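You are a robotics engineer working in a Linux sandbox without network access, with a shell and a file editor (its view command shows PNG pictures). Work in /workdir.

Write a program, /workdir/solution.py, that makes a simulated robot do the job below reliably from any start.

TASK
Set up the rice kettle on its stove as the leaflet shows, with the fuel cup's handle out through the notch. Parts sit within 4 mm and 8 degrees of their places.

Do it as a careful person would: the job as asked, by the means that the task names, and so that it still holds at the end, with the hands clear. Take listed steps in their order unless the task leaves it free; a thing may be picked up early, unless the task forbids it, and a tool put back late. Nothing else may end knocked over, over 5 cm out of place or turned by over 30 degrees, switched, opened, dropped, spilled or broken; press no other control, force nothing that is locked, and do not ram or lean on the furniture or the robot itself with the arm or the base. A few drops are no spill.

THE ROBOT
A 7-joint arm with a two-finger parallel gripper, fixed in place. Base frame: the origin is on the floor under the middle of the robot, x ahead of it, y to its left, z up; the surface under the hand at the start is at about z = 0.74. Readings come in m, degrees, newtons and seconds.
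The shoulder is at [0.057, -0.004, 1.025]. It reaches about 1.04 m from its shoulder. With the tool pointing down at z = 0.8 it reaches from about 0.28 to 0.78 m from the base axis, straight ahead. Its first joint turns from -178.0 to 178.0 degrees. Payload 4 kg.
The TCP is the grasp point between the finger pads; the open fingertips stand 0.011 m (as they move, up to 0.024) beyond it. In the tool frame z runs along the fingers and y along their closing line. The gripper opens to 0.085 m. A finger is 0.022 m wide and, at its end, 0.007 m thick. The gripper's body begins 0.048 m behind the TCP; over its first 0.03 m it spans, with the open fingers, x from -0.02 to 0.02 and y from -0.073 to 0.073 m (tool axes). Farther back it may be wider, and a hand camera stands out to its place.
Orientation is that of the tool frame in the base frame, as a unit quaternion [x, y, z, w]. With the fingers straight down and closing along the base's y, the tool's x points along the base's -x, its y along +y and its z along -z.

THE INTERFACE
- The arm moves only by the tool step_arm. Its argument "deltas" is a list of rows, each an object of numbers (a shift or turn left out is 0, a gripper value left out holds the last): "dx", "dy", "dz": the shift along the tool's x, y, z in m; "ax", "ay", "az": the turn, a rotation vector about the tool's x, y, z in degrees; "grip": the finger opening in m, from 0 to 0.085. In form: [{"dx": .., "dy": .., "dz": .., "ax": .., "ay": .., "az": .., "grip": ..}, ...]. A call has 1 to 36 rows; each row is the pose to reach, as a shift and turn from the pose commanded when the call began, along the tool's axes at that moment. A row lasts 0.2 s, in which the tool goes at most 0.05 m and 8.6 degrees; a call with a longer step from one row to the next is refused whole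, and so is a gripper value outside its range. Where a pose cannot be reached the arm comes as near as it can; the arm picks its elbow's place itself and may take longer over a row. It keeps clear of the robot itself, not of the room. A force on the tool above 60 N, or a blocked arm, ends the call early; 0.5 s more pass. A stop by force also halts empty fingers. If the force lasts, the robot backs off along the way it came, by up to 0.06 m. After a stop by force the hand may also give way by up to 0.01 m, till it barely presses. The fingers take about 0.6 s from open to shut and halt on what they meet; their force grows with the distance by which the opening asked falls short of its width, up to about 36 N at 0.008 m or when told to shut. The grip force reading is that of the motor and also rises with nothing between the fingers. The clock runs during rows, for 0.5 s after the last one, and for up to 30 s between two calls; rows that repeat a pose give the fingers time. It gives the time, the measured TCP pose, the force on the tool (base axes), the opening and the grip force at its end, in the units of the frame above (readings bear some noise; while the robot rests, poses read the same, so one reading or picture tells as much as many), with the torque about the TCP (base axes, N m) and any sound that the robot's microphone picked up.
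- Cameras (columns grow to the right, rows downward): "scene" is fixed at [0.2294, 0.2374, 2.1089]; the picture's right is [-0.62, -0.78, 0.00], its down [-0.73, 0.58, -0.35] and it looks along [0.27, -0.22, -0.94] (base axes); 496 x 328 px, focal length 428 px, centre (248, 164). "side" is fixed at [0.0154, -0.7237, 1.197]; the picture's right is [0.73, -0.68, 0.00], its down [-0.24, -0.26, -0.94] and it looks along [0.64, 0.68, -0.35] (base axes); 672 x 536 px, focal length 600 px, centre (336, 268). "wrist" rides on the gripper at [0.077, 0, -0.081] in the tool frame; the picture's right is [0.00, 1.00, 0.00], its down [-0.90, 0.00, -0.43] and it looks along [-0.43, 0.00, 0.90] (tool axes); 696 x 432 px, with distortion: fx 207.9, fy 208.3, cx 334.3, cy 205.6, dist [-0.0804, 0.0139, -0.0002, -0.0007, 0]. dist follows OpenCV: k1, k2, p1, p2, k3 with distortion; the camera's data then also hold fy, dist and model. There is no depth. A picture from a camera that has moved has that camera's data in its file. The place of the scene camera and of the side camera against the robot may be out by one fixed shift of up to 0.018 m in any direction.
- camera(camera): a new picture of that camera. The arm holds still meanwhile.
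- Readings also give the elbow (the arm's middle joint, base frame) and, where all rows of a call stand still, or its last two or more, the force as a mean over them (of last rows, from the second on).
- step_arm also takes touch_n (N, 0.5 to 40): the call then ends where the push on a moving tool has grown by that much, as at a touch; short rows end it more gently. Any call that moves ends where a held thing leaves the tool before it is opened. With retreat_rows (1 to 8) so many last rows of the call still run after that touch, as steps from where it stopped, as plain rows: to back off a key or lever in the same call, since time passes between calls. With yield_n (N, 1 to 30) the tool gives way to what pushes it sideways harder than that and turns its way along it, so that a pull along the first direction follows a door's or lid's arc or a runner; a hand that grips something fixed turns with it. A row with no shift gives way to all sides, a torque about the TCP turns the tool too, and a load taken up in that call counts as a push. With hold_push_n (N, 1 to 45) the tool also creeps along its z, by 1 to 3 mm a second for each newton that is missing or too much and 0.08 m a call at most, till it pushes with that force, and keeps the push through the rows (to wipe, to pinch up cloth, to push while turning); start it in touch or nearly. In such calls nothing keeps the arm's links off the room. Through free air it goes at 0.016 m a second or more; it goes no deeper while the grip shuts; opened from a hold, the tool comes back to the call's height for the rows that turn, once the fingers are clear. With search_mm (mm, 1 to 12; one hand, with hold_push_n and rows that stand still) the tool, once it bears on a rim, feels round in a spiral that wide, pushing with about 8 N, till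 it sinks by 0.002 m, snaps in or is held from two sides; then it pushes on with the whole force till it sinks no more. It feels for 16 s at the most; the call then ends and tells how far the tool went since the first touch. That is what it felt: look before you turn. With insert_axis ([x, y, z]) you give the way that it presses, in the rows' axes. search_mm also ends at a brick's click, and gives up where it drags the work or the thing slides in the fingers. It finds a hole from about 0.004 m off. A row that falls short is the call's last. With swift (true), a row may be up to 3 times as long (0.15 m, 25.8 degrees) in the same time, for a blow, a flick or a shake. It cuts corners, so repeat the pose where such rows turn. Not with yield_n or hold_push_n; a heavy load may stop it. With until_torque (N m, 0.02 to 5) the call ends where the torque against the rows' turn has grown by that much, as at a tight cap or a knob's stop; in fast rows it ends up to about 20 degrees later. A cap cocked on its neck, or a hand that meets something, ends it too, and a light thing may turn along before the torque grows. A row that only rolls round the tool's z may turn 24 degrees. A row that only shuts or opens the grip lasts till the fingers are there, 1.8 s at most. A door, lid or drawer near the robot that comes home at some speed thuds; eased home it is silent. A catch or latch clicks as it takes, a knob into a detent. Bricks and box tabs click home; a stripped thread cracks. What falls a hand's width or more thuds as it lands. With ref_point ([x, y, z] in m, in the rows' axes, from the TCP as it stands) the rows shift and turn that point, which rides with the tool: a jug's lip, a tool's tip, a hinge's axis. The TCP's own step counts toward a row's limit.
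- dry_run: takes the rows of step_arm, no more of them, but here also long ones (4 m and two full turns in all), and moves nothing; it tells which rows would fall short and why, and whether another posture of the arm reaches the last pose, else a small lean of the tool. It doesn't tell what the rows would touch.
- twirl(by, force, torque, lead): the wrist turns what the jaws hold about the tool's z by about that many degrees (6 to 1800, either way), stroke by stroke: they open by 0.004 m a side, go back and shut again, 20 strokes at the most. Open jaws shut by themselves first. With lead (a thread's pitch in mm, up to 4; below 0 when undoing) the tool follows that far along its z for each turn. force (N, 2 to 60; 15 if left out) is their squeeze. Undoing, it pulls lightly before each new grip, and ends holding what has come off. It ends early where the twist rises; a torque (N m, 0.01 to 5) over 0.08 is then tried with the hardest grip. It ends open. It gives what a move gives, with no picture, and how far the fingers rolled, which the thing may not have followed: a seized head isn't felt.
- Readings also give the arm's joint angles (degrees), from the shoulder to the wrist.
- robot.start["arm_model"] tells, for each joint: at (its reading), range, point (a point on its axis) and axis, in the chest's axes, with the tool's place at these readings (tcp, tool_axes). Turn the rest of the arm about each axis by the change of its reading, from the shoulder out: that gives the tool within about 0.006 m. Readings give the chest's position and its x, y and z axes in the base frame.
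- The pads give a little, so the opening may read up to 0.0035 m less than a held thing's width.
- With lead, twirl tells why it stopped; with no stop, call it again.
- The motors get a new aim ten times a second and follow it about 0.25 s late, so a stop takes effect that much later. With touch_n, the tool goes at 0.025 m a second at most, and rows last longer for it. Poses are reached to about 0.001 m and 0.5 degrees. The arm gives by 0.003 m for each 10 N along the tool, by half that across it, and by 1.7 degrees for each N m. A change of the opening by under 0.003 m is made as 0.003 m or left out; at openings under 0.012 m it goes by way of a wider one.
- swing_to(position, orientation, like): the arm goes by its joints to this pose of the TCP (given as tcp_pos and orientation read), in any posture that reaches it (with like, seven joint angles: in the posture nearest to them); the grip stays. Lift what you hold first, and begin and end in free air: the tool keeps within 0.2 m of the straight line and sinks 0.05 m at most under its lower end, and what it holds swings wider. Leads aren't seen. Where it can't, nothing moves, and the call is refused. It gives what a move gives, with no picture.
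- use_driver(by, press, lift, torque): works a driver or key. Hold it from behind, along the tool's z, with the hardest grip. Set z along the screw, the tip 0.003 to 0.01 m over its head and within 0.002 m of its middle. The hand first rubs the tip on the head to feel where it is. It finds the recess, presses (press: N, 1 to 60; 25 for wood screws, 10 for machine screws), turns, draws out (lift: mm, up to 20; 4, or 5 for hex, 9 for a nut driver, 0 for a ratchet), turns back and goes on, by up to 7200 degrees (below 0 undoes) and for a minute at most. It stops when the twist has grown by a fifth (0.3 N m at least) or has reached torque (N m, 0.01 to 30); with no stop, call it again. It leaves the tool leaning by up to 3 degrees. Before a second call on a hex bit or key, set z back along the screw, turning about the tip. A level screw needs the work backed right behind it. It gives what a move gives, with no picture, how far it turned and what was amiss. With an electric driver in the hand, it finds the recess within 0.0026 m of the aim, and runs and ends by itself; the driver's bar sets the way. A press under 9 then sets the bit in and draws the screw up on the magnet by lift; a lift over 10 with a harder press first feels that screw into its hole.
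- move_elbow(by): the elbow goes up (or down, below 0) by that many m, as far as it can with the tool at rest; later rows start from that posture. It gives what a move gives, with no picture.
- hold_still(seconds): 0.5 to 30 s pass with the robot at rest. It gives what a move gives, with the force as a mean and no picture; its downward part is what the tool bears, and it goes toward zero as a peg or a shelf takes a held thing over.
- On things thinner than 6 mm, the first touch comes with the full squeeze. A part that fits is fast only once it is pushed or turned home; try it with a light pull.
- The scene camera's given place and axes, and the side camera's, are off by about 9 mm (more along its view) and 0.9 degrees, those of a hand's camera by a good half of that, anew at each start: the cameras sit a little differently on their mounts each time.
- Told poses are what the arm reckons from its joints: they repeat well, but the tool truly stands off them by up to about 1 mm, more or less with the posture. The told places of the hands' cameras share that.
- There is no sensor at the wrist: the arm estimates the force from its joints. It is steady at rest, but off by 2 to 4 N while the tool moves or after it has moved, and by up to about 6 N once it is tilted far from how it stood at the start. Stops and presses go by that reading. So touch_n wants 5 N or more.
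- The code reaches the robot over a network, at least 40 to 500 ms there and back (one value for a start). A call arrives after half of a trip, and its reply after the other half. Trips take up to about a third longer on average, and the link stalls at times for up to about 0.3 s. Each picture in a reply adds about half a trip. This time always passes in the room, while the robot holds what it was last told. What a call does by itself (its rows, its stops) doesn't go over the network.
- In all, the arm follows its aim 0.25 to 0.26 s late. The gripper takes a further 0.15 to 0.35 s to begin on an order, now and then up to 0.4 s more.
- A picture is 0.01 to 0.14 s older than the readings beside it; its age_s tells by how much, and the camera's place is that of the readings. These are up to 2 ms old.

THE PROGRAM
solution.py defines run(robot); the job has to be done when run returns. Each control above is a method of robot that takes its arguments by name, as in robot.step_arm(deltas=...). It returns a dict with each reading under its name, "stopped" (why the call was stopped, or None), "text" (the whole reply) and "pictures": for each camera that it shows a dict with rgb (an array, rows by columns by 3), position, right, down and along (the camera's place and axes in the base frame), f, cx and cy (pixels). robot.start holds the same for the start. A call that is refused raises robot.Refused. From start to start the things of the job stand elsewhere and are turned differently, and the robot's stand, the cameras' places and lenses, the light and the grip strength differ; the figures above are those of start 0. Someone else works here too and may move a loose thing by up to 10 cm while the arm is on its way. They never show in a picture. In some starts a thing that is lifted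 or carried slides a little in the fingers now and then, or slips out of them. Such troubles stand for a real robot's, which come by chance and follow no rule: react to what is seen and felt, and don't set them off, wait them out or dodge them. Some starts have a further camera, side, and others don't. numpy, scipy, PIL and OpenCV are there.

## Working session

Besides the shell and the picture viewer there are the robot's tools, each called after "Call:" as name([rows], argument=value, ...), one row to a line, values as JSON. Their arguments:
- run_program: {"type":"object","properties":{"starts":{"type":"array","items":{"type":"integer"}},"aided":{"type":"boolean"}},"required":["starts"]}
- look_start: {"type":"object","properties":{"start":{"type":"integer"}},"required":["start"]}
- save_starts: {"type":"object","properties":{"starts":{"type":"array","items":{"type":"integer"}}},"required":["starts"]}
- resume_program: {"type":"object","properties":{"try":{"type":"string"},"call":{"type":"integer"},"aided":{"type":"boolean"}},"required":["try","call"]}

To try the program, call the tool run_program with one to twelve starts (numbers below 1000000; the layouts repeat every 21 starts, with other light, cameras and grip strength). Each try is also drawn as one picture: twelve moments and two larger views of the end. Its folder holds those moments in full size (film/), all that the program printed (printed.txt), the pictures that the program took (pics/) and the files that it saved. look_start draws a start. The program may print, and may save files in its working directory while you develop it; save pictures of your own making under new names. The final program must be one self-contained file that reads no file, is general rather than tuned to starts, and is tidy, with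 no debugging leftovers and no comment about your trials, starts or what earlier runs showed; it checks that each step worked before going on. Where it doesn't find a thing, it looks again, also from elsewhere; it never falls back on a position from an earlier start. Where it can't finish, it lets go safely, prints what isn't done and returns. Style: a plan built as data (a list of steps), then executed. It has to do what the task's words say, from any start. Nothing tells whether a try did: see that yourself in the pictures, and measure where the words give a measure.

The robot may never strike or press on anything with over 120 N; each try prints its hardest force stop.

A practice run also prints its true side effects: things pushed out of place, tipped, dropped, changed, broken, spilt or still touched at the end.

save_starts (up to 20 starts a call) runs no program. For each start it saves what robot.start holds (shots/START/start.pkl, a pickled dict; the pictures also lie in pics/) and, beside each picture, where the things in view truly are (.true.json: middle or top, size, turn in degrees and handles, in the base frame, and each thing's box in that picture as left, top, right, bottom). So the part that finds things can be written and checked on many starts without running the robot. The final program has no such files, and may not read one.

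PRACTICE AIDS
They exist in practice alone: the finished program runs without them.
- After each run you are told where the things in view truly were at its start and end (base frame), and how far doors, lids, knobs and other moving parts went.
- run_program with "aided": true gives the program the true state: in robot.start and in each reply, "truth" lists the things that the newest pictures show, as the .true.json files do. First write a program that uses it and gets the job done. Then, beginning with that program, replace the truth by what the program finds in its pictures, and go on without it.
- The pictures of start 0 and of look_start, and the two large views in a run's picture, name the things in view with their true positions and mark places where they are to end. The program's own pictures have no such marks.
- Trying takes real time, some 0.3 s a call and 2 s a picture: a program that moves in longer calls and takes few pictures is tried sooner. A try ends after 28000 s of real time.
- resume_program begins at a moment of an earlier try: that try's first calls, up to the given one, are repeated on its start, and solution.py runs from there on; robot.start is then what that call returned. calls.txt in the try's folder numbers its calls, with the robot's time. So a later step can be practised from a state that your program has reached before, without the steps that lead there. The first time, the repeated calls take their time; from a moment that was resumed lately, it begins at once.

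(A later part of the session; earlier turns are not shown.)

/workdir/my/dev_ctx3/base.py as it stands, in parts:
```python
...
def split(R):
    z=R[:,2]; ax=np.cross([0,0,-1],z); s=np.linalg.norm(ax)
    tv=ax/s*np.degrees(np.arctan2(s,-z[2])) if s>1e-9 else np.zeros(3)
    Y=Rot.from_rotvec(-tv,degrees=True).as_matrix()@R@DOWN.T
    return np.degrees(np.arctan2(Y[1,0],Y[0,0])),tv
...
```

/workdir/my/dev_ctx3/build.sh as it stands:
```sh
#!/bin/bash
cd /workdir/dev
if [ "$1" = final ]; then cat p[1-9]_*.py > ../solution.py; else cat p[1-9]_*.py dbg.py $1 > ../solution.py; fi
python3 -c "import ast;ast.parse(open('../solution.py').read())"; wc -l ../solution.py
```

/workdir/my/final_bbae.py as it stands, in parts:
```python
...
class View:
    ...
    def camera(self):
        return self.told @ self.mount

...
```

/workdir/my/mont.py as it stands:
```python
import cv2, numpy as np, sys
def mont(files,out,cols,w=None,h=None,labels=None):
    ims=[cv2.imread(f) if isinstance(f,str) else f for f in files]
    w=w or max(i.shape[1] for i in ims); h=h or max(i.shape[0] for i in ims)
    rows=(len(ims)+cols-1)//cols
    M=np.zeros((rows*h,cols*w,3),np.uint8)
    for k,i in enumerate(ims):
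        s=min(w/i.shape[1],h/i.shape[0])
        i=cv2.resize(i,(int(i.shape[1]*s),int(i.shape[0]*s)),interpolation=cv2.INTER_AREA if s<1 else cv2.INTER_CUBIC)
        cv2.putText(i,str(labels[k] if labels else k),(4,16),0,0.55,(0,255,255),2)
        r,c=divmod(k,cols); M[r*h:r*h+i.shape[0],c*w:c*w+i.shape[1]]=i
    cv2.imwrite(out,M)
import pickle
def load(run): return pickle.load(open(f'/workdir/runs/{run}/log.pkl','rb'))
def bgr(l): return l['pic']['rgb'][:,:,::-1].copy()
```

```bash
cd /workdir/runs/043_start2221; ls; cat printed.txt; cat calls.txt | cut -c1-200 | sed -n 70,125p; ls pics | head -80; cat /workdir/my/pics.py; cat /workdir/my/sh.py
```

```text
calls.txt
film
film.png
pics
printed.txt
solution.py
Setback: the fingers met something on the way to the ring.
The rice kettle is set up.
70 148.3 s step_arm
71 148.6 s camera
72 152.6 s step_arm
73 154.0 s move_elbow
74 155.5 s step_arm
75 155.8 s camera
76 157.9 s step_arm
77 159.7 s step_arm
78 161.8 s step_arm
79 163.9 s step_arm
80 164.2 s camera
81 168.2 s step_arm
82 168.5 s camera
83 171.4 s step_arm
84 173.4 s step_arm
85 173.6 s camera
86 175.6 s step_arm
87 177.4 s step_arm
88 179.8 s step_arm
89 181.2 s step_arm
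90 183.3 s step_arm
91 185.3 s step_arm
92 189.1 s step_arm
93 189.4 s camera
94 191.6 s step_arm
95 192.6 s move_elbow
96 192.9 s camera
97 197.6 s step_arm
98 199.0 s move_elbow
99 200.6 s step_arm
100 200.8 s camera
101 204.3 s step_arm
102 205.8 s step_arm
103 206.1 s camera
104 208.3 s step_arm
105 210.2 s step_arm
106 213.6 s step_arm
107 215.2 s step_arm
108 215.4 s camera
109 218.3 s step_arm
110 219.9 s step_arm
111 220.2 s camera
112 223.8 s step_arm
113 225.4 s step_arm
114 225.7 s camera
115 227.9 s step_arm
116 230.0 s step_arm
117 231.4 s step_arm
118 233.6 s step_arm
119 233.8 s camera
120 236.8 s step_arm
121 237.1 s camera
122 239.8 s step_arm
123 241.4 s step_arm
124 241.7 s camera
125 243.7 s step_arm
000_scene.json
000_scene.png
000_side.json
000_side.png
000_wrist.json
000_wrist.png
002_wrist.json
002_wrist.png
005_wrist.json
005_wrist.png
007_wrist.json
007_wrist.png
010_wrist.json
010_wrist.png
013_wrist.json
013_wrist.png
015_wrist.json
015_wrist.png
019_wrist.json
019_wrist.png
023_wrist.json
023_wrist.png
026_wrist.json
026_wrist.png
030_wrist.json
030_wrist.png
036_wrist.json
036_wrist.png
039_wrist.json
039_wrist.png
042_wrist.json
042_wrist.png
053_wrist.json
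053_wrist.png
055_wrist.json
055_wrist.png
059_wrist.json
059_wrist.png
063_wrist.json
063_wrist.png
069_wrist.json
069_wrist.png
072_wrist.json
072_wrist.png
075_wrist.json
075_wrist.png
086_wrist.json
086_wrist.png
088_wrist.json
088_wrist.png
091_wrist.json
091_wrist.png
095_wrist.json
095_wrist.png
101_wrist.json
101_wrist.png
104_wrist.json
104_wrist.png
107_wrist.json
107_wrist.png
117_wrist.json
117_wrist.png
120_wrist.json
120_wrist.png
125_wrist.json
125_wrist.png
128_wrist.json
128_wrist.png
134_wrist.json
134_wrist.png
137_wrist.json
137_wrist.png
141_wrist.json
141_wrist.png
146_wrist.json
146_wrist.png
148_wrist.json
148_wrist.png
152_wrist.json
152_wrist.png
import sys,cv2,glob,json
from mont import *
run,cols=sys.argv[1],int(sys.argv[2]); F=sorted(glob.glob(f'/workdir/runs/{run}/pics/*_wrist.png')); ims=[];labs=[]
for a in sys.argv[3:]:
    f=F[int(a)]; ims.append(cv2.imread(f)); j=json.load(open(f[:-3]+'json')); labs.append(f.split('/')[-1][:3]+' '+str([round(x,3) for x in j['position']]))
mont(ims,'/workdir/my/o.png',cols,labels=labs)
# usage: sh.py run cols scale box idx...   draws truth (green) and the program's belief (red) 
import sys
from lib import *
BY={p.name:p for p in PARTS}
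def belief(l):
    sc={BY[n]:Pose(*q) for n,q in l['scene'].items()}
    v=mkview(l,Pose(*l['mount']))
    if l['held']: sc[BY[l['held'][0]]]=v.hand@Pose(*l['held'][1])
    return v,sc
if __name__=='__main__':
    run,cols,sc,box=sys.argv[1],int(sys.argv[2]),int(sys.argv[3]),sys.argv[4]
    box=tuple(map(int,box.split(','))) if ',' in box else None
    L=load(run); ims=[]; labs=[]
    for a in sys.argv[5:]:
        raw=a.endswith('r'); l=L[int(a.rstrip('r'))]; v,s=belief(l)
        ims.append(draw(v,{} if raw else s,sc,box=box)); labs.append(a)
    mont(ims,'o.png',cols,labels=labs)
```

```bash
cd /workdir/runs/043_start2221; sed -n 1,70p calls.txt | awk '{printf "%s:%s ", $1, $4}'; echo; for f in pics/*_wrist.json; do python3 -c "
import json,sys
j=json.load(open('$f')); print('$f'[5:8], [round(x,3) for x in j['position']])"; done | cat -n | head -50
```

```text
1:step_arm 2:camera 3:step_arm 4:camera 5:step_arm 6:camera 7:step_arm 8:camera 9:step_arm 10:camera 11:step_arm 12:camera 13:step_arm 14:move_elbow 15:camera 16:step_arm 17:move_elbow 18:camera 19:step_arm 20:camera 21:step_arm 22:move_elbow 23:camera 24:step_arm 25:step_arm 26:step_arm 27:step_arm 28:camera 29:step_arm 30:camera 31:step_arm 32:step_arm 33:camera 34:step_arm 35:step_arm 36:step_arm 37:step_arm 38:step_arm 39:step_arm 40:step_arm 41:camera 42:step_arm 43:camera 44:step_arm 45:step_arm 46:camera 47:step_arm 48:step_arm 49:camera 50:step_arm 51:step_arm 52:step_arm 53:step_arm 54:camera 55:step_arm 56:camera 57:step_arm 58:step_arm 59:camera 60:step_arm 61:step_arm 62:step_arm 63:step_arm 64:step_arm 65:step_arm 66:step_arm 67:camera 68:step_arm 69:camera 70:step_arm 
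     1	000 [0.322, 0.185, 1.085]
     2	002 [0.479, 0.516, 1.141]
     3	005 [0.52, 0.237, 1.142]
     4	007 [0.5, -0.023, 1.14]
     5	010 [0.5, -0.282, 1.14]
     6	013 [0.498, 0.039, 0.992]
     7	015 [0.495, -0.08, 1.036]
     8	019 [0.539, 0.021, 1.031]
     9	023 [0.488, -0.095, 0.991]
    10	026 [0.766, 0.009, 0.99]
    11	030 [0.761, 0.102, 0.965]
    12	036 [0.761, 0.102, 0.92]
    13	039 [0.749, -0.029, 0.94]
    14	042 [0.622, -0.054, 0.927]
    15	053 [0.552, 0.046, 1.002]
    16	055 [0.546, -0.035, 1.002]
    17	059 [0.654, 0.307, 0.938]
    18	063 [0.638, 0.3, 0.924]
    19	069 [0.638, 0.3, 0.879]
    20	072 [0.568, 0.089, 0.96]
    21	075 [0.528, -0.034, 0.96]
    22	086 [0.54, -0.118, 1.002]
    23	088 [0.545, -0.035, 1.002]
    24	091 [0.52, -0.403, 0.941]
    25	095 [0.468, -0.46, 0.935]
    26	101 [0.468, -0.46, 0.892]
    27	104 [0.535, -0.241, 0.963]
    28	107 [0.544, -0.113, 0.921]
    29	117 [0.539, -0.117, 1.003]
    30	120 [0.546, -0.036, 1.002]
    31	125 [0.565, 0.149, 0.928]
    32	128 [0.639, 0.171, 0.92]
    33	134 [0.566, 0.149, 0.928]
    34	137 [0.619, 0.152, 0.929]
    35	141 [0.696, 0.155, 0.921]
    36	146 [0.696, 0.155, 0.875]
    37	148 [0.669, 0.062, 0.966]
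    38	152 [0.621, -0.057, 0.954]
    39	161 [0.55, 0.048, 1.013]
    40	163 [0.545, -0.035, 1.014]
    41	165 [0.512, -0.257, 0.984]
    42	168 [0.564, -0.307, 0.959]
    43	173 [0.564, -0.307, 0.914]
    44	175 [0.593, -0.191, 1.005]
    45	179 [0.613, -0.06, 1.004]
    46	188 [0.54, -0.118, 1.055]
    47	190 [0.546, -0.035, 1.055]
    48	192 [0.71, -0.439, 0.939]
    49	195 [0.734, -0.452, 0.945]
    50	201 [0.735, -0.453, 0.9]Exception ignored on flushing sys.stdout:
BrokenPipeError: [Errno 32] Broken pipe
Exception ignored on flushing sys.stdout:
BrokenPipeError: [Errno 32] Broken pipe
Exception ignored on flushing sys.stdout:
BrokenPipeError: [Errno 32] Broken pipe
Exception ignored on flushing sys.stdout:
BrokenPipeError: [Errno 32] Broken pipe
Exception ignored on flushing sys.stdout:
BrokenPipeError: [Errno 32] Broken pipe
Exception ignored on flushing sys.stdout:
BrokenPipeError: [Errno 32] Broken pipe
Exception ignored on flushing sys.stdout:
BrokenPipeError: [Errno 32] Broken pipe
Exception ignored on flushing sys.stdout:
BrokenPipeError: [Errno 32] Broken pipe
Exception ignored on flushing sys.stdout:
BrokenPipeError: [Errno 32] Broken pipe
Exception ignored on flushing sys.stdout:
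BrokenPipeError: [Errno 32] Broken pipe
Exception ignored on flushing sys.stdout:
BrokenPipeError: [Errno 32] Broken pipe
Exception ignored on flushing sys.stdout:
BrokenPipeError: [Errno 32] Broken pipe
Exception ignored on flushing sys.stdout:
BrokenPipeError: [Errno 32] Broken pipe
```

```bash
cd /workdir/my && python3 pics.py 043_start2221 2 30 31 32 33 34 35
```

```text
(no output)
```

View /workdir/my/o.png

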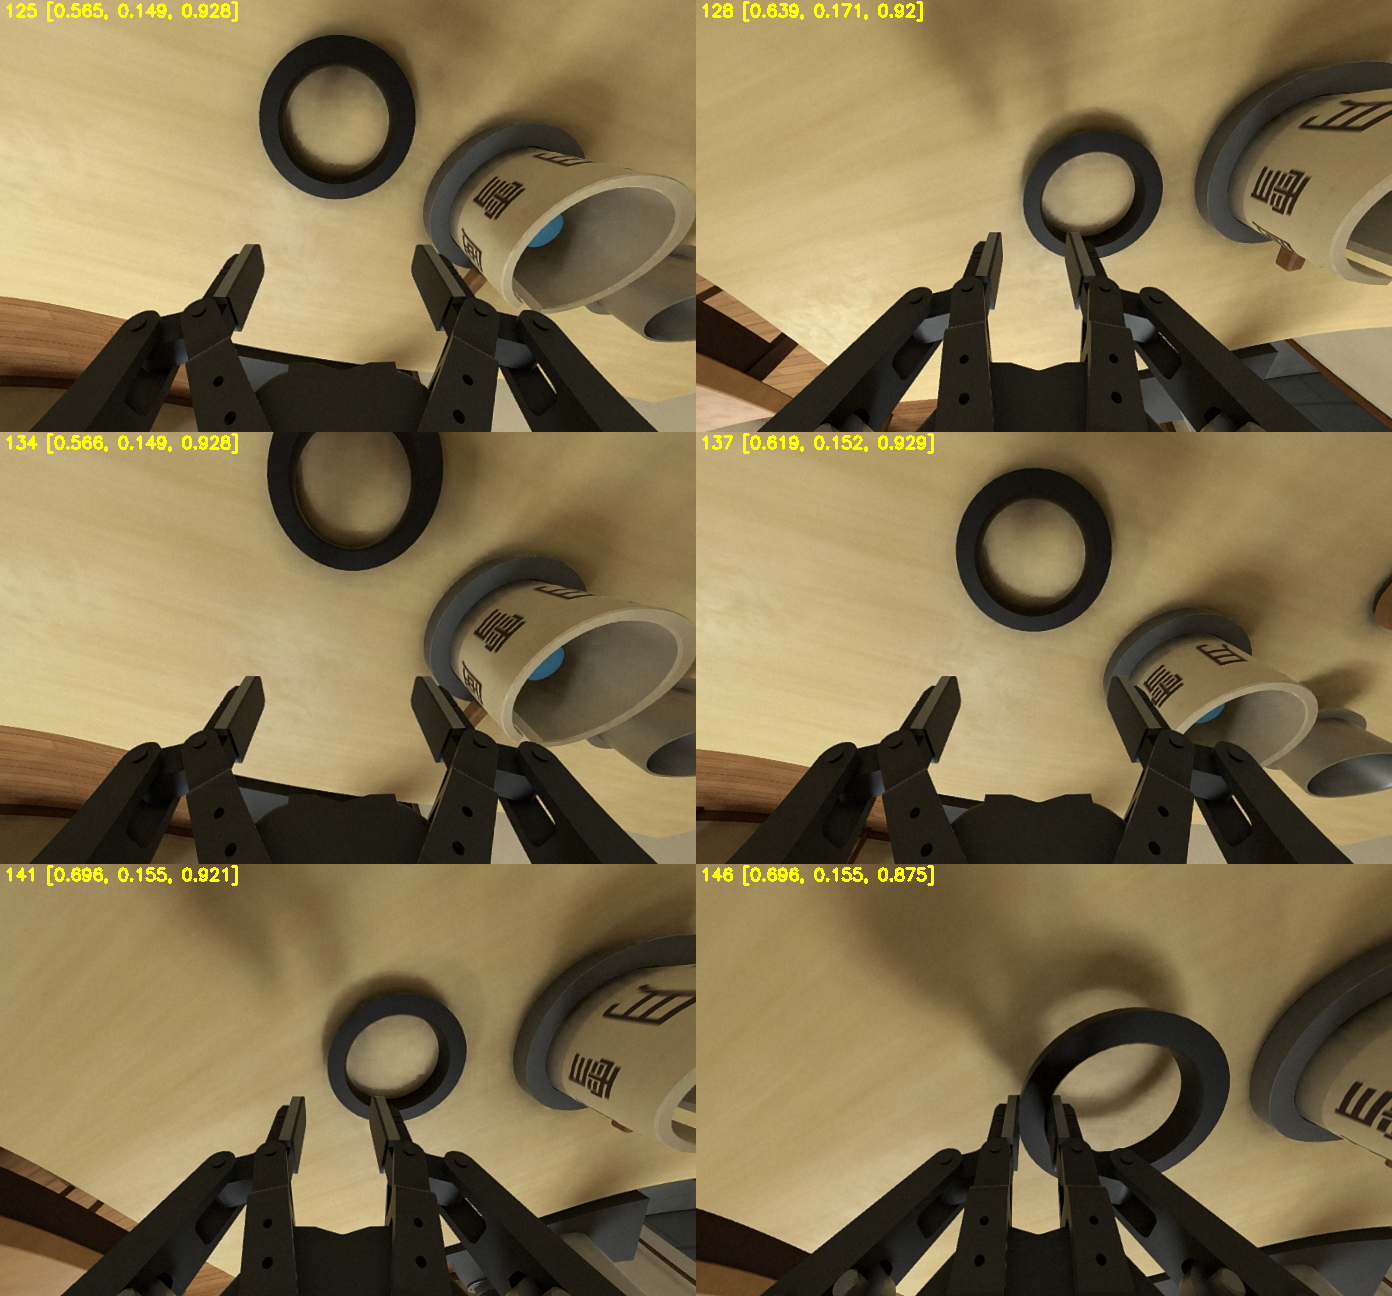

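```bash
cd /workdir; cat runs/045_start2155/solution.py; cat > solution.py <<'EOF'
import numpy as np
def show(r, tag):
    t=[(np.round(o.get('middle',o.get('top')),4).tolist(), o.get('turn'), o.get('tilt')) for o in r.get('truth',[]) if 'stove' in o.get('name','') or 'slab' in o.get('name','')]
    print(tag, r['tcp_pos'], r['width'], r['wrist_force'], r['ft_torque'], r['stopped'], t)
def run(robot):
    r=robot.camera(camera='wrist'); print(r['truth'][:3]); show(r,'start')
    for i in range(9):
        s=robot.step_arm(deltas=[{'dz':0.001},{'dz':0.002},{'dz':0.002}])
        r=robot.camera(camera='wrist'); show(r,str(i))
EOF
```

```text
def run(robot):
    s=robot.start
    r=robot.camera(camera="wrist")
    print(s.get("tcp_pos"),s.get("orientation"),s.get("width"),s.get("wrist_force"),s.get("ft_torque"))
    print([(t["centre"],t["yaw"],t.get("tilt")) for t in r["truth"] if t["name"]=="clay stove"])
```

Call:
resume_program(try="043_start2155", call=34, aided=true)

```text
start 2155: the program crashed; ended at 83 s after 1 calls; force stops 0; side effects: ks stove is still touched; picture: runs/046_start2155/film.png
truly, at the start (base frame, m): round stove slab middle [0.517, -0.03, 0.749], turned 79.0 degrees; clay stove middle [0.544, 0.185, 0.78], turned -59.0 degrees; iron fuel cup middle [0.602, 0.341, 0.753], turned 61.0 degrees; blue fuel block middle [0.517, -0.34, 0.755], turned 174.0 degrees; iron stove ring middle [0.724, 0.087, 0.749], turned -177.0 degrees; flanged rice kettle middle [0.505, -0.234, 0.776], turned 175.0 degrees; steamer insert middle [0.7, -0.335, 0.755], turned 62.0 degrees; wooden kettle lid middle [0.701, -0.115, 0.761], turned 96.0 degrees
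truly, at the end (base frame, m): round stove slab middle [0.517, -0.03, 0.749], turned 79.0 degrees; clay stove middle [0.517, -0.028, 0.806], turned -84.0 degrees; iron fuel cup middle [0.602, 0.341, 0.753], turned 61.0 degrees; blue fuel block middle [0.517, -0.34, 0.755], turned 174.0 degrees; iron stove ring middle [0.724, 0.087, 0.749], turned -177.0 degrees; flanged rice kettle middle [0.505, -0.234, 0.776], turned 175.0 degrees; steamer insert middle [0.7, -0.335, 0.755], turned 62.0 degrees; wooden kettle lid middle [0.701, -0.115, 0.761], turned 96.0 degrees; leaflet middle [0.931, 0.046, 0.873], turned -89.0 degrees
[{'name': 'round stove slab', 'centre': [0.517, -0.03, 0.749], 'size': [0.156, 0.156, 0.019], 'yaw': 79.0, 'tilt': 0, 'foot_top_z': [0.74, 0.759]}, {'name': 'clay stove', 'centre': [0.517, -0.028, 0.806], 'size': [0.116, 0.116, 0.08], 'yaw': -84.0, 'tilt': 0, 'foot_top_z': [0.766, 0.847]}, {'name': 'iron fuel cup', 'centre': [0.602, 0.341, 0.753], 'size': [0.048, 0.118, 0.027], 'yaw': 61.0, 'tilt': 0, 'foot_top_z': [0.74, 0.767]}]
Traceback (most recent call last):
  File "solution.py", line 6, in run
    r=robot.camera(camera='wrist'); print(r['truth'][:3]); show(r,'start')
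                                                           ~~~~^^^^^^^^^^^
  File "solution.py", line 3, in show
    t=[(np.round(o.get('middle',o.get('top')),4).tolist(), o.get('turn'), o.get('tilt')) for o in r.get('truth',[]) if 'stove' in o.get('name','') or 'slab' in o.get('name','')]
        ~~~~~~~~^^^^^^^^^^^^^^^^^^^^^^^^^^^^^^^^
TypeError: unsupported operand type(s) for *: 'NoneType' and 'float'
```

```bash
cd /workdir; cat > solution.py <<'EOF'
import numpy as np
def show(r, tag):
    t=[(o['centre'], o['yaw'], o.get('tilt')) for o in r.get('truth',[]) if o['name']=='clay stove']
    print(tag, r['time'], r['tcp_pos'], r['orientation'], r['width'], r['gripper_force'], r['wrist_force'], r['ft_torque'], t)
def run(robot):
    r=robot.camera(camera='wrist'); show(r,'start')
    for i in range(3):
        robot.hold_still(seconds=0.7)
        r=robot.camera(camera='wrist'); show(r,'still')
    for i in range(5):
        s=robot.step_arm(deltas=[{'dz':0.001},{'dz':0.002},{'dz':0.002}])
        r=robot.camera(camera='wrist'); show(r,str(i))
EOF
```

```text
(no output)
```

Call:
resume_program(try="043_start2155", call=33, aided=true)

```text
start 2155: the program crashed; ended at 82 s after 1 calls; force stops 0; side effects: ks stove is still touched; picture: runs/047_start2155/film.png
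truly, at the start (base frame, m): round stove slab middle [0.517, -0.03, 0.749], turned 79.0 degrees; clay stove middle [0.544, 0.185, 0.78], turned -59.0 degrees; iron fuel cup middle [0.602, 0.341, 0.753], turned 61.0 degrees; blue fuel block middle [0.517, -0.34, 0.755], turned 174.0 degrees; iron stove ring middle [0.724, 0.087, 0.749], turned -177.0 degrees; flanged rice kettle middle [0.505, -0.234, 0.776], turned 175.0 degrees; steamer insert middle [0.7, -0.335, 0.755], turned 62.0 degrees; wooden kettle lid middle [0.701, -0.115, 0.761], turned 96.0 degrees
truly, at the end (base frame, m): round stove slab middle [0.517, -0.03, 0.749], turned 79.0 degrees; clay stove middle [0.517, -0.029, 0.812], turned -84.0 degrees; iron fuel cup middle [0.602, 0.341, 0.753], turned 61.0 degrees; blue fuel block middle [0.517, -0.34, 0.755], turned 174.0 degrees; iron stove ring middle [0.724, 0.087, 0.749], turned -177.0 degrees; flanged rice kettle middle [0.505, -0.234, 0.776], turned 175.0 degrees; steamer insert middle [0.7, -0.335, 0.755], turned 62.0 degrees; wooden kettle lid middle [0.701, -0.115, 0.761], turned 96.0 degrees; leaflet middle [0.931, 0.046, 0.873], turned -89.0 degrees
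Traceback (most recent call last):
  File "solution.py", line 6, in run
    r=robot.camera(camera='wrist'); show(r,'start')
                                    ~~~~^^^^^^^^^^^
  File "solution.py", line 4, in show
    print(tag, r['time'], r['tcp_pos'], r['orientation'], r['width'], r['gripper_force'], r['wrist_force'], r['ft_torque'], t)
               ~^^^^^^^^
KeyError: 'time'
```

```bash
cd /workdir; cat > solution.py <<'EOF'
import numpy as np
from scipy.spatial.transform import Rotation
def run(robot):
    r=robot.camera(camera='wrist')
    R=Rotation.from_quat(r['orientation']).as_matrix()
    yaw=np.degrees(np.arctan2(R[1,0],R[0,0]))
    for o in r['truth']:
        if o['name']=='clay stove':
            print('hand',r['tcp_pos'],round(yaw,1),r['width'],'stove',o['centre'],o['yaw'],o['tilt'],'rel',round((o['yaw']-yaw+180)%360-180,1),np.round((np.array(o['centre'])-r['tcp_pos'])@R,4))
EOF
cd my; python3 pics.py 043_start2155 2 9 10 11 12 13 14
```

```text
(no output)
```

Call:
resume_program(try="043_start2155", call=25, aided=true)

```text
start 2155: the program crashed; ended at 68 s after 1 calls; force stops 0; side effects: none; picture: runs/048_start2155/film.png
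truly, at the start (base frame, m): round stove slab middle [0.517, -0.03, 0.749], turned 79.0 degrees; clay stove middle [0.544, 0.185, 0.78], turned -59.0 degrees; iron fuel cup middle [0.602, 0.341, 0.753], turned 61.0 degrees; blue fuel block middle [0.517, -0.34, 0.755], turned 174.0 degrees; iron stove ring middle [0.724, 0.087, 0.749], turned -177.0 degrees; flanged rice kettle middle [0.505, -0.234, 0.776], turned 175.0 degrees; steamer insert middle [0.7, -0.335, 0.755], turned 62.0 degrees; wooden kettle lid middle [0.701, -0.115, 0.761], turned 96.0 degrees
truly, at the end (base frame, m): round stove slab middle [0.517, -0.03, 0.749], turned 79.0 degrees; clay stove middle [0.544, 0.185, 0.78], turned -59.0 degrees; iron fuel cup middle [0.602, 0.341, 0.753], turned 61.0 degrees; blue fuel block middle [0.517, -0.34, 0.755], turned 174.0 degrees; iron stove ring middle [0.724, 0.087, 0.749], turned -177.0 degrees; flanged rice kettle middle [0.505, -0.234, 0.776], turned 175.0 degrees; steamer insert middle [0.7, -0.335, 0.755], turned 62.0 degrees; wooden kettle lid middle [0.701, -0.115, 0.761], turned 96.0 degrees; leaflet middle [0.931, 0.046, 0.873], turned -89.0 degrees
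Traceback (most recent call last):
  File "solution.py", line 5, in run
    R=Rotation.from_quat(r['orientation']).as_matrix()
                         ~^^^^^^^^^^^^^^^
KeyError: 'orientation'
```

Call:
resume_program(try="043_start2155", call=27, aided=true)

```text
start 2155: the program crashed; ended at 72 s after 1 calls; force stops 0; side effects: ks stove is still touched; picture: runs/049_start2155/film.png
truly, at the start (base frame, m): round stove slab middle [0.517, -0.03, 0.749], turned 79.0 degrees; clay stove middle [0.544, 0.185, 0.78], turned -59.0 degrees; iron fuel cup middle [0.602, 0.341, 0.753], turned 61.0 degrees; blue fuel block middle [0.517, -0.34, 0.755], turned 174.0 degrees; iron stove ring middle [0.724, 0.087, 0.749], turned -177.0 degrees; flanged rice kettle middle [0.505, -0.234, 0.776], turned 175.0 degrees; steamer insert middle [0.7, -0.335, 0.755], turned 62.0 degrees; wooden kettle lid middle [0.701, -0.115, 0.761], turned 96.0 degrees
truly, at the end (base frame, m): round stove slab middle [0.517, -0.03, 0.749], turned 79.0 degrees; clay stove middle [0.543, 0.185, 0.805], turned -59.0 degrees; iron fuel cup middle [0.602, 0.341, 0.753], turned 61.0 degrees; blue fuel block middle [0.517, -0.34, 0.755], turned 174.0 degrees; iron stove ring middle [0.724, 0.087, 0.749], turned -177.0 degrees; flanged rice kettle middle [0.505, -0.234, 0.776], turned 175.0 degrees; steamer insert middle [0.7, -0.335, 0.755], turned 62.0 degrees; wooden kettle lid middle [0.701, -0.115, 0.761], turned 96.0 degrees; leaflet middle [0.931, 0.046, 0.873], turned -89.0 degrees
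Traceback (most recent call last):
  File "solution.py", line 5, in run
    R=Rotation.from_quat(r['orientation']).as_matrix()
                         ~^^^^^^^^^^^^^^^
KeyError: 'orientation'
```

Call:
resume_program(try="043_start2155", call=30, aided=true)

```text
start 2155: the program crashed; ended at 76 s after 1 calls; force stops 0; side effects: ks stove is still touched; picture: runs/050_start2155/film.png
truly, at the start (base frame, m): round stove slab middle [0.517, -0.03, 0.749], turned 79.0 degrees; clay stove middle [0.544, 0.185, 0.78], turned -59.0 degrees; iron fuel cup middle [0.602, 0.341, 0.753], turned 61.0 degrees; blue fuel block middle [0.517, -0.34, 0.755], turned 174.0 degrees; iron stove ring middle [0.724, 0.087, 0.749], turned -177.0 degrees; flanged rice kettle middle [0.505, -0.234, 0.776], turned 175.0 degrees; steamer insert middle [0.7, -0.335, 0.755], turned 62.0 degrees; wooden kettle lid middle [0.701, -0.115, 0.761], turned 96.0 degrees
truly, at the end (base frame, m): round stove slab middle [0.517, -0.03, 0.749], turned 79.0 degrees; clay stove middle [0.532, 0.1, 0.823], turned -91.0 degrees; iron fuel cup middle [0.602, 0.341, 0.753], turned 61.0 degrees; blue fuel block middle [0.517, -0.34, 0.755], turned 174.0 degrees; iron stove ring middle [0.724, 0.087, 0.749], turned -177.0 degrees; flanged rice kettle middle [0.505, -0.234, 0.776], turned 175.0 degrees; steamer insert middle [0.7, -0.335, 0.755], turned 62.0 degrees; wooden kettle lid middle [0.701, -0.115, 0.761], turned 96.0 degrees; leaflet middle [0.931, 0.046, 0.873], turned -89.0 degrees
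Traceback (most recent call last):
  File "solution.py", line 5, in run
    R=Rotation.from_quat(r['orientation']).as_matrix()
                         ~^^^^^^^^^^^^^^^
KeyError: 'orientation'
```

View /workdir/my/o.png

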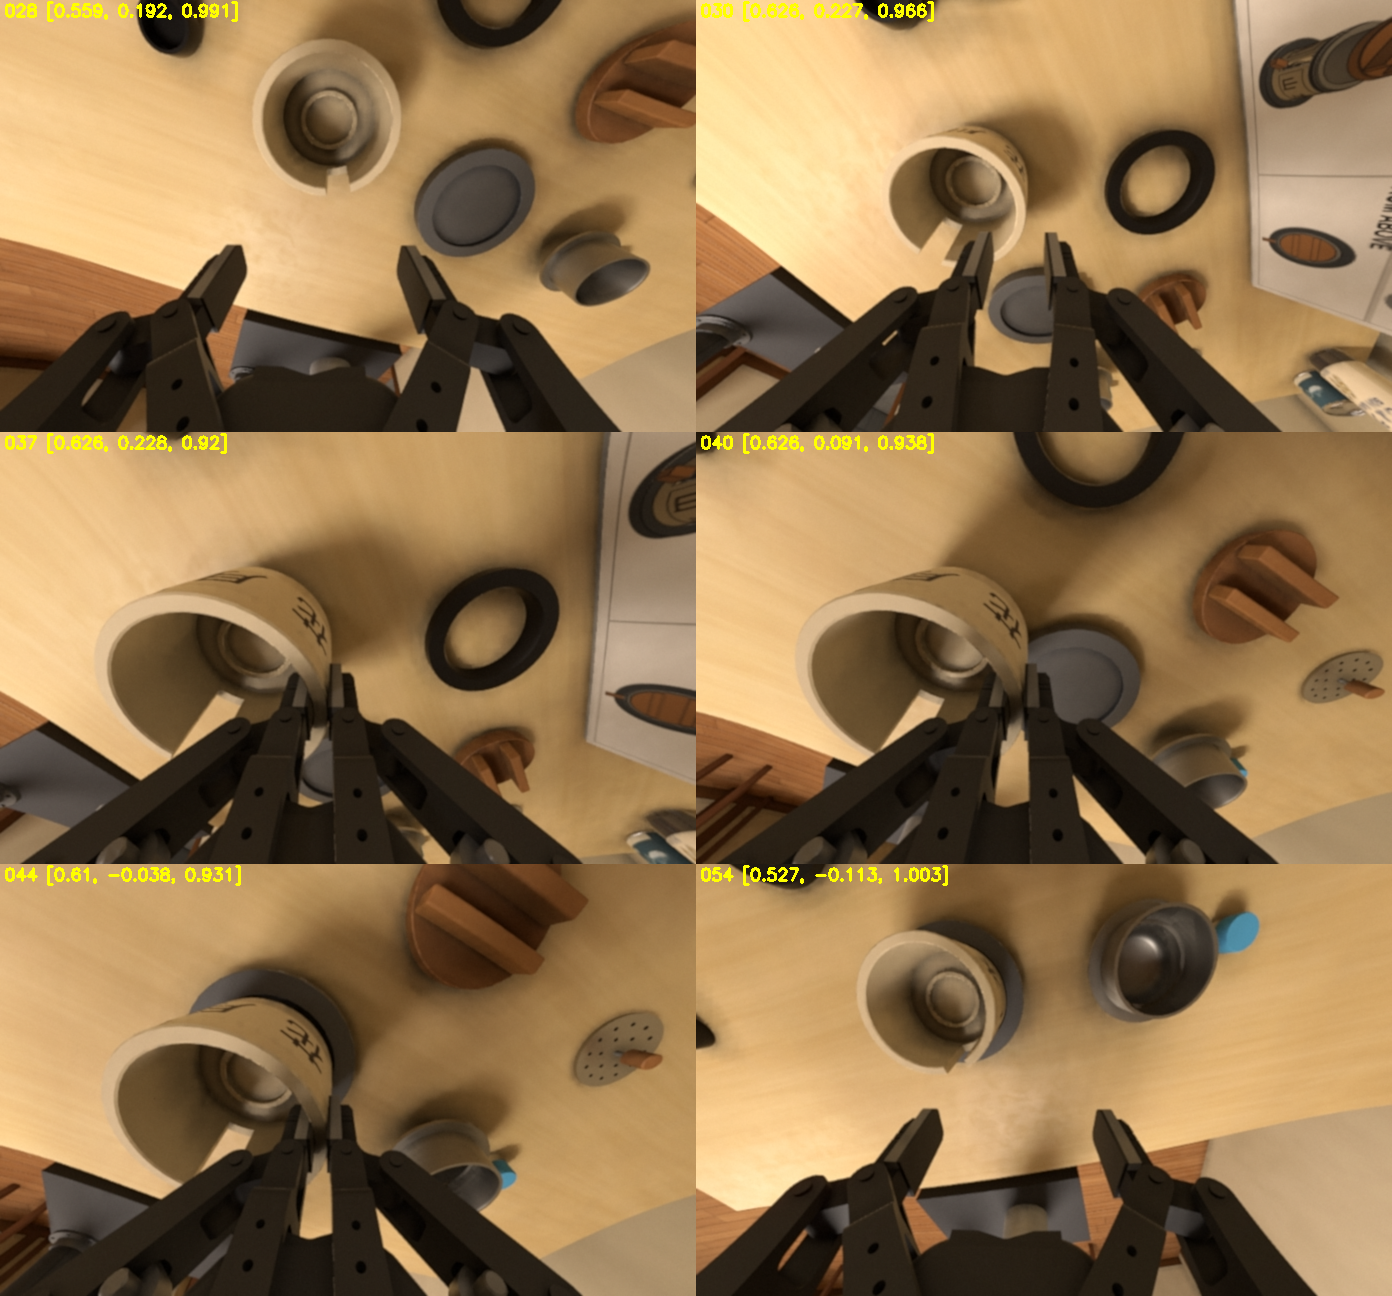

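```bash
cd /workdir/dev && ./build.sh final >/dev/null; cd /workdir/my; cat lib.py; cat ov.py; cat ../dev/dbg.py; for n in 030 037 040 044; do python3 -c "
import json,numpy as np
j=json.load(open('/workdir/runs/043_start2155/pics/${n}_wrist.json')); print('$n', j['position'], np.degrees(np.arctan2(j['right'][1],j['right'][0])))"; done
```

```text
import glob,pickle,json
exec(''.join(open(f).read() for f in sorted(glob.glob('/workdir/dev/p[1-9]_*.py'))))
from mont import *
NAMES={'slab':SLAB,'stove':STOVE,'cup':CUP,'block':FUEL,'ring':RING,'kettle':KETTLE,'insert':STEAMER,'lid':LID}
def tposes(truth):
    out={}
    for t in truth or []:
        p=NAMES.get(t['name'].split()[-1])
        if p is None: continue
        c=np.array(t['centre']); c[2]=t['foot_top_z'][0]; yaw=t['yaw']-90
        if p is CUP: c=c-0.035*heading(yaw)
        out[p]=Pose.upright(c,yaw)
    return out
def mkview(l,mount):
    s=l['last']; return View(l['pic'],Pose(s['tcp_pos'],Rotation.from_quat(s['orientation']).as_matrix()),s['width'],mount)
def draw(v,scene,sc=2,only=None,box=None):
    im=cv2.resize(v.rgb[:,:,::-1].clip(0,255).astype(np.uint8),None,fx=sc,fy=sc,interpolation=cv2.INTER_CUBIC)
    cs,_=cv2.findContours(cv2.resize(v.free,None,fx=sc,fy=sc).astype(np.uint8),cv2.RETR_LIST,cv2.CHAIN_APPROX_SIMPLE); cv2.drawContours(im,cs,-1,(255,0,255),1)
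    for p,pose in scene.items():
        if only and p not in only: continue
        P=pose(p.points); ok=v.sees(P,scene,own=p)
        for u in v.project(P[ok]): cv2.circle(im,tuple(int(round(16*((x+.5)*sc-.5))) for x in u),12,(0,255,0),-1,cv2.LINE_AA,4)
    if box: im=im[box[1]*sc:box[3]*sc,box[0]*sc:box[2]*sc]
    return im.copy()
def shot(s):
    d=pickle.load(open(f'/workdir/shots/{s}/start.pkl','rb')); T=[]
    for f in glob.glob(f'/workdir/shots/{s}/pics/*.true.json'): T+=json.load(open(f))['things']
    return dict(pic=d['pictures']['wrist'],last=d,truth=T,tag=str(s))
BY={p.name:p for p in PARTS}
def job_of(l):
    class R: start=l['last']
    j=Job(R); j.arm.mount=Pose(*l['mount']); j.leaflet=Pose(*l['leaflet']); j.stack=[BY[n] for n in l['stack']]
    j.scene={BY[n]:Pose(*q) for n,q in l['scene'].items()}
    if l['held']: j.held=Held(BY[l['held'][0]],Pose(*l['held'][1]),j.arm.opening)
    return j
from lib import *
def pview(f,opening=0.02):
    j=json.load(open(f[:-3]+'json')); j['rgb']=cv2.imread(f)[:,:,::-1]
    u,_,vt=np.linalg.svd(np.c_[j['right'],j['down'],j['along']]); cam=Pose(j['position'],u@vt)
    ct=Pose((0.077,0,-0.081),np.c_[[0,1,0],[-0.9026,0,-0.4305],[-0.4305,0,0.9026]])
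    return View(j,cam@ct.inverse,opening,Pose())
if __name__=='__main__':
    F=sorted(glob.glob('/workdir/runs/042_start317/pics/*_wrist.png')); ims=[];labs=[]
    for i in (13,14,15,16):
        v=pview(F[i]); im=cv2.imread(F[i])
        for c,col in (((0.584,0.029),(0,255,0)),((0.519,0.026),(0,0,255))):
            for u in v.project(circle(0.078,0.759)[:,:3]+[*c,0]): cv2.circle(im,tuple(int(x) for x in u),1,col,-1)
        ims.append(im); labs.append(F[i].split('/')[-1][:3]+' '+str(v.hand.p.round(3)))
    mont(ims,'o.png',2,labels=labs)


# ======== development wrapper ========
import pickle, traceback, time as _time
_NAMES={'slab':SLAB,'stove':STOVE,'cup':CUP,'block':FUEL,'ring':RING,'kettle':KETTLE,'insert':STEAMER,'lid':LID}
_S=dict(log=[],job=None,ctx=[],n=0,t=0.0,truth={},calls=[])
def _tp(truth):
    out={}
    for t in truth or []:
        p=_NAMES.get(t['name'].split()[-1])
        if p is None: continue
        c=np.array(t['centre']); c[2]=t['foot_top_z'][0]; yaw=t['yaw']-90
        if p is CUP: c=c-0.035*heading(yaw)
        out[p]=Pose.upright(c,yaw)
    return out
def _f(p): return f"[{p.p[0]:.4f} {p.p[1]:.4f} {p.p[2]:.4f} y{p.yaw:.1f} t{p.tilt:.1f}]"
_out=[]
def _say(*a): _out.append(f"{_S['n']:3d} {_S['t']:5.0f}s "+' '.join(str(x) for x in a))
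class _Rec:
    def __init__(s,r): s._r=r; s.start=r.start; s.Refused=r.Refused; s.last=r.start
    def __getattr__(s,name):
        fn=getattr(s._r,name)
        def call(**kw):
            r=fn(**kw); _S['n']+=1
            if name=='camera':
                j=_S['job']; pk=lambda p:(p.p,p.R)
                _S['truth']=_tp(r.get('truth'))
                _S['log'].append(dict(tag='/'.join(_S['ctx']),n=_S['n'],last={k:v for k,v in s.last.items() if k not in('pictures','truth','arm_model')},pic=r['pictures'][kw['camera']],truth=r.get('truth'),
                    mount=pk(j.arm.mount),scene={p.name:pk(q) for p,q in j.scene.items()},stack=[p.name for p in j.stack],held=j.held and (_hp(j).name,pk(_hh(j))),leaflet=j.leaflet and pk(j.leaflet)))
                _say('  pic',len(_S['log'])-1,'/'.join(_S['ctx']))
            elif name!='dry_run':
                s.last=r; _S['t']=r['time']
                _S['calls'].append((_S['n'],name,{k:v for k,v in kw.items() if k!='deltas'},{k:v for k,v in r.items() if k not in('pictures','truth')}))
                extra=[l for l in r['text'].split('\n') if l.split(':')[0] not in ('time','tcp_pos','orientation','wrist_force','ft_torque','width','gripper_force','joint angles','elbow','chest position','chest axes',"joints allow a turn about the tool's z of")]
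                if extra and name!='move_elbow' and not extra[0].startswith('mean'): _say('  #',' | '.join(extra)[:150],r['tcp_pos'],r['width'],r['wrist_force'])
            return r
        return call
def _hp(j): return j.held[0] if isinstance(j.held,tuple) else j.held.part
def _hh(j): return j.held[1] if isinstance(j.held,tuple) else j.held.pose
def _wrap(name,after=None):
    if not hasattr(Job,name): return
    fn=getattr(Job,name)
    def w(self,*a,**k):
        _S['job']=self; x=a[0] if a else None
        pn=getattr(getattr(x,'part',x),'name','')
        before=(dict(self.scene),self.held and _hh(self))
        _S['ctx'].append(name+(':'+pn if pn and not any(pn in c for c in _S['ctx']) else ''))
        try:
            r=fn(self,*a,**k)
            if after: after(self,a,r,before)
            return r
        except Setback as e:
            if not hasattr(e,'said'): e.said=1; _say('SETBACK',name,e)
            raise
        finally: _S['ctx'].pop()
    setattr(Job,name,w)
def _err(part,pose):
    t=_S['truth'].get(part)
    return '' if t is None else f" err {((pose.p-t.p)*1e3).round(1)}"+(f" {wrap(pose.yaw-t.yaw,part.period):.1f}" if part.period else '')
def _stock(j,a,r,b):
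    _say('mount',(j.arm.mount.p*1e3).round(2),rotvec(j.arm.mount.R).round(2),'leaflet',_f(j.leaflet))
    for p,q in j.scene.items(): _say('   ',p.name,_f(q))
_wrap('take_stock',_stock); _wrap('search',_stock)
_wrap('locate',lambda j,a,r,b:_say('locate',a[0].name,_f(j.scene[a[0]])+_err(a[0],j.scene[a[0]]),_S.get('q')))
_wrap('refresh',lambda j,a,r,b:_say('refresh',r,a[1].name,_f(j.scene[a[1]])+_err(a[1],j.scene[a[1]]) if a[1] in j.scene else 'LOST',_S.get('q')))
_wrap('refresh_stack',lambda j,a,r,b:_say('stack',r,((j.scene[SLAB].p-b[0][SLAB].p)*1e3).round(2),_err(j.stack[-1],j.scene[j.stack[-1]])))
def _mh(j,a,r,b):
    d=_hh(j)@b[1].inverse
    _say('held',((_hh(j).p-b[1].p)*1e3).round(1),rotvec(d.R).round(1),f'q{r.quality:.2f}','w',j.arm.opening,_err(_hp(j),r.pose))
_wrap('measure_held',_mh)
_wrap('pick',lambda j,a,r,b:_say('pick',a[0].name,'J',[round(x) for x in j.arm.state['joint angles']],'lean',round(180-j.arm.pose.tilt)))
_wrap('seat',lambda j,a,r,b:_say('seated',a[0].part.name,(((j.arm.pose@_hh(j)).p-j.goal(a[0]).p)*1e3).round(1),j.arm.state['wrist_force']))
def _in(j,a,r,b):
    for s in PLAN:
        if j.piled(s.part) and (s.part not in j.stack or s.part is j.stack[-1]) and s.base in j.scene:
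            pose=j.scene[s.part]; g=j.goal(s)
            _say('sits',s.part.name,s.part in j.stack,((pose.p-g.p)*1e3).round(1),'tilt',round(pose.tilt,1),'turn',round(wrap(pose.yaw-g.yaw,s.part.period or 1e-9),1),_S.get(s.part.name),_err(s.part,pose))
    for p in b[0]:
        if p not in j.scene: _say('LOST',p.name,_S.get(p.name))
_wrap('inspect',_in)
_fa=find_seated
def find_seated(*a):
    r=_fa(*a); _S[a[1].name]=f"q{r.quality:.2f} s{r.shown:.2f}"; return r
_wrap('trace',lambda j,a,r,b:_say('trace',a[0].name,_f(j.scene[a[0]]),'mid',j.scene[a[0]](a[0].height/2*UP).round(4),[(t['centre'],t.get('tilt')) for t in _S['log'][-1]['truth'] or [] if _NAMES.get(t['name'].split()[-1]) is a[0]],_S.get('q')))
for _n in ('recover','survey','calibrate_on','advance','drag','set_down','trace_stack'): _wrap(_n)
_judge=judge
def judge(*a,**k):
    r=_judge(*a,**k); _S['q']=f"q{r.quality:.2f} s{r.shown:.2f}"; return r
_run=run
def run(robot):
    t0=_time.process_time()
    try: _run(_Rec(robot))
    except Exception: _say(traceback.format_exc()); print(traceback.format_exc()[-600:])
    _say('cpu',round(_time.process_time()-t0))
    open('trace.txt','w').write('\n'.join(_out)+'\n')
    pickle.dump(_S['log'],open('log.pkl','wb')); pickle.dump(_S['calls'],open('calls.pkl','wb'))
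030 [0.6263, 0.2274, 0.9663] -27.977102475182917
037 [0.6262, 0.2281, 0.9203] -28.002718880926103
040 [0.6263, 0.0914, 0.9381] -59.89905464703043
044 [0.6096, -0.0382, 0.9308] -60.57919765354964
```

```bash
cd /workdir/my; cat > e20.py <<'EOF'
from ov import *
F='/workdir/runs/043_start2155/pics/%s_wrist.png'
ims=[]
for n in ('037','040','044'):
    im=cv2.imread(F%n)[110:350,70:400]; ims.append(cv2.resize(im,None,fx=2,fy=2,interpolation=cv2.INTER_CUBIC))
a,b=[cv2.cvtColor(x,cv2.COLOR_BGR2GRAY) for x in ims[1:]]
ims.append(np.dstack([a,b,b]))
mont(ims,'o.png',2,labels=['037','040','044','040 blue / 044 yellow'])
EOF
python3 e20.py
```

```text
(no output)
```

View /workdir/my/o.png

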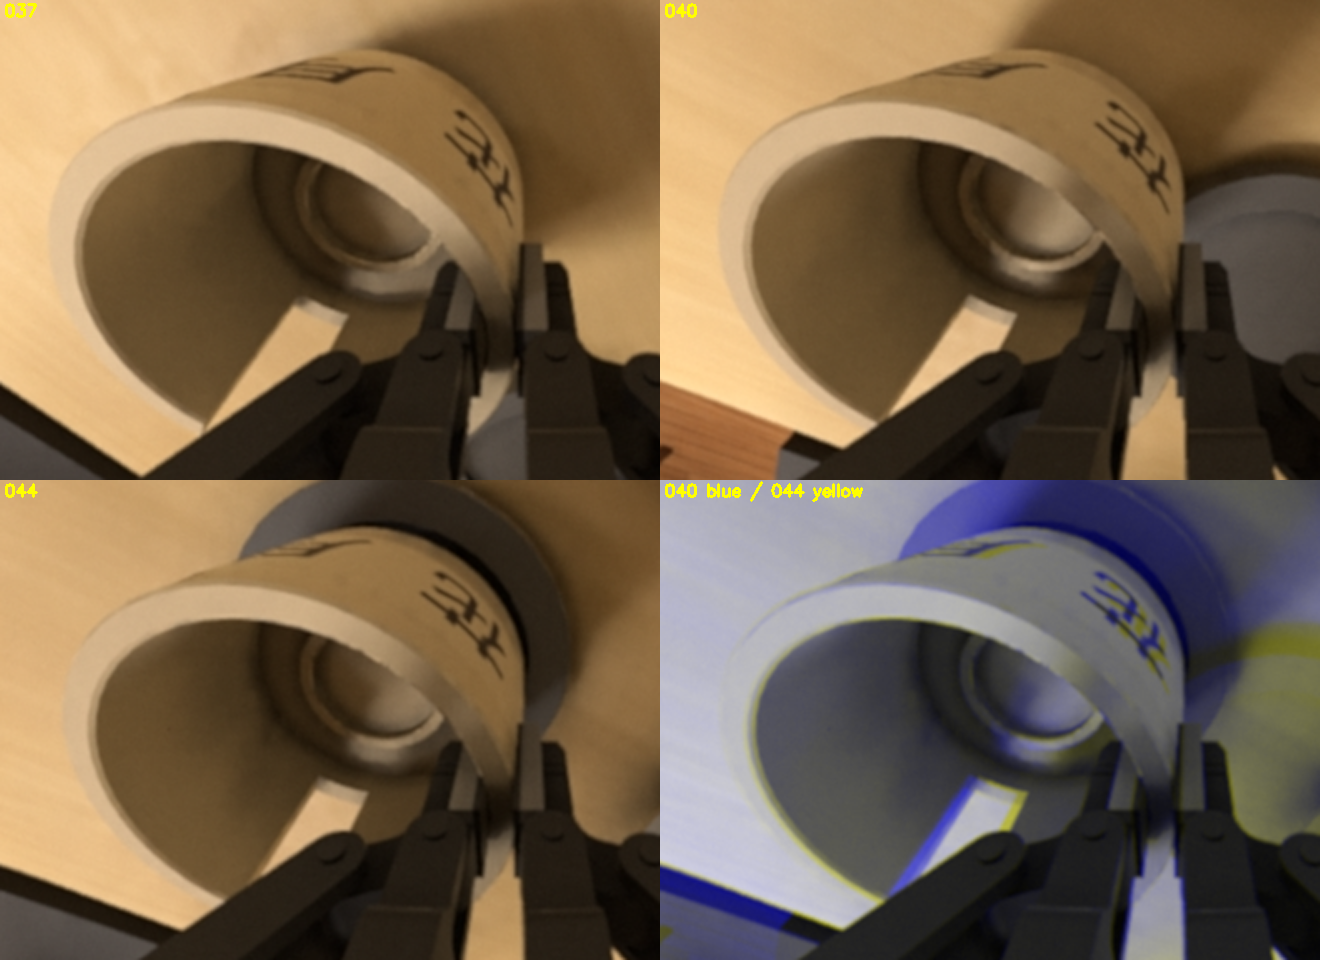

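```bash
cd /workdir/my; ls ../runs/*/log.pkl | wc -l; cat mont.py | head -30; cat > e21.py <<'EOF'
from lib import *
import sys
def load(f): return pickle.load(open(f,'rb'))
out=[]
for f in sorted(glob.glob('/workdir/runs/*/log.pkl')):
    try: L=load(f)
    except Exception as e: continue
    rows=[l for l in L if l.get('held') and l['held'][0]=='stove' or 'inspect' in l['tag'] and l.get('stack')==['slab'] or l['tag'].endswith('pick') and 'stove' in l['tag']]
    if rows: out.append((f.split('/')[-2],rows))
pickle.dump(out,open('stove.pkl','wb'))
print(len(out), sum(len(r) for _,r in out))
for n,r in out[-3:]:
    print(n,[(l['tag'],bool(l['held']),bool(l['truth'])) for l in r])
EOF
python3 e21.py; ls -la stove.pkl
```

```text
92
import cv2, numpy as np, sys
def mont(files,out,cols,w=None,h=None,labels=None):
    ims=[cv2.imread(f) if isinstance(f,str) else f for f in files]
    w=w or max(i.shape[1] for i in ims); h=h or max(i.shape[0] for i in ims)
    rows=(len(ims)+cols-1)//cols
    M=np.zeros((rows*h,cols*w,3),np.uint8)
    for k,i in enumerate(ims):
        s=min(w/i.shape[1],h/i.shape[0])
        i=cv2.resize(i,(int(i.shape[1]*s),int(i.shape[0]*s)),interpolation=cv2.INTER_AREA if s<1 else cv2.INTER_CUBIC)
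        cv2.putText(i,str(labels[k] if labels else k),(4,16),0,0.55,(0,255,255),2)
        r,c=divmod(k,cols); M[r*h:r*h+i.shape[0],c*w:c*w+i.shape[1]]=i
    cv2.imwrite(out,M)
import pickle
def load(run): return pickle.load(open(f'/workdir/runs/{run}/log.pkl','rb'))
def bgr(l): return l['pic']['rgb'][:,:,::-1].copy()
65 347
041_start67 [('advance:stove/pick', False, True), ('advance:stove/pick', True, True), ('advance:stove/seat', True, True), ('advance:stove/seat', True, True), ('inspect', False, True), ('inspect', False, True)]
041_start71 [('advance:stove/pick', False, True), ('advance:stove/pick', True, True), ('advance:stove/seat', True, True), ('advance:stove/seat', True, True), ('inspect', False, True), ('inspect', False, True)]
041_start77 [('advance:stove/pick', False, True), ('advance:stove/pick', True, True), ('advance:stove/seat', True, True), ('advance:stove/seat', True, True), ('inspect', False, True), ('inspect', False, True)]
-rw-r--r-- 1 agent agent 313802479 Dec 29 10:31 stove.pkl
```

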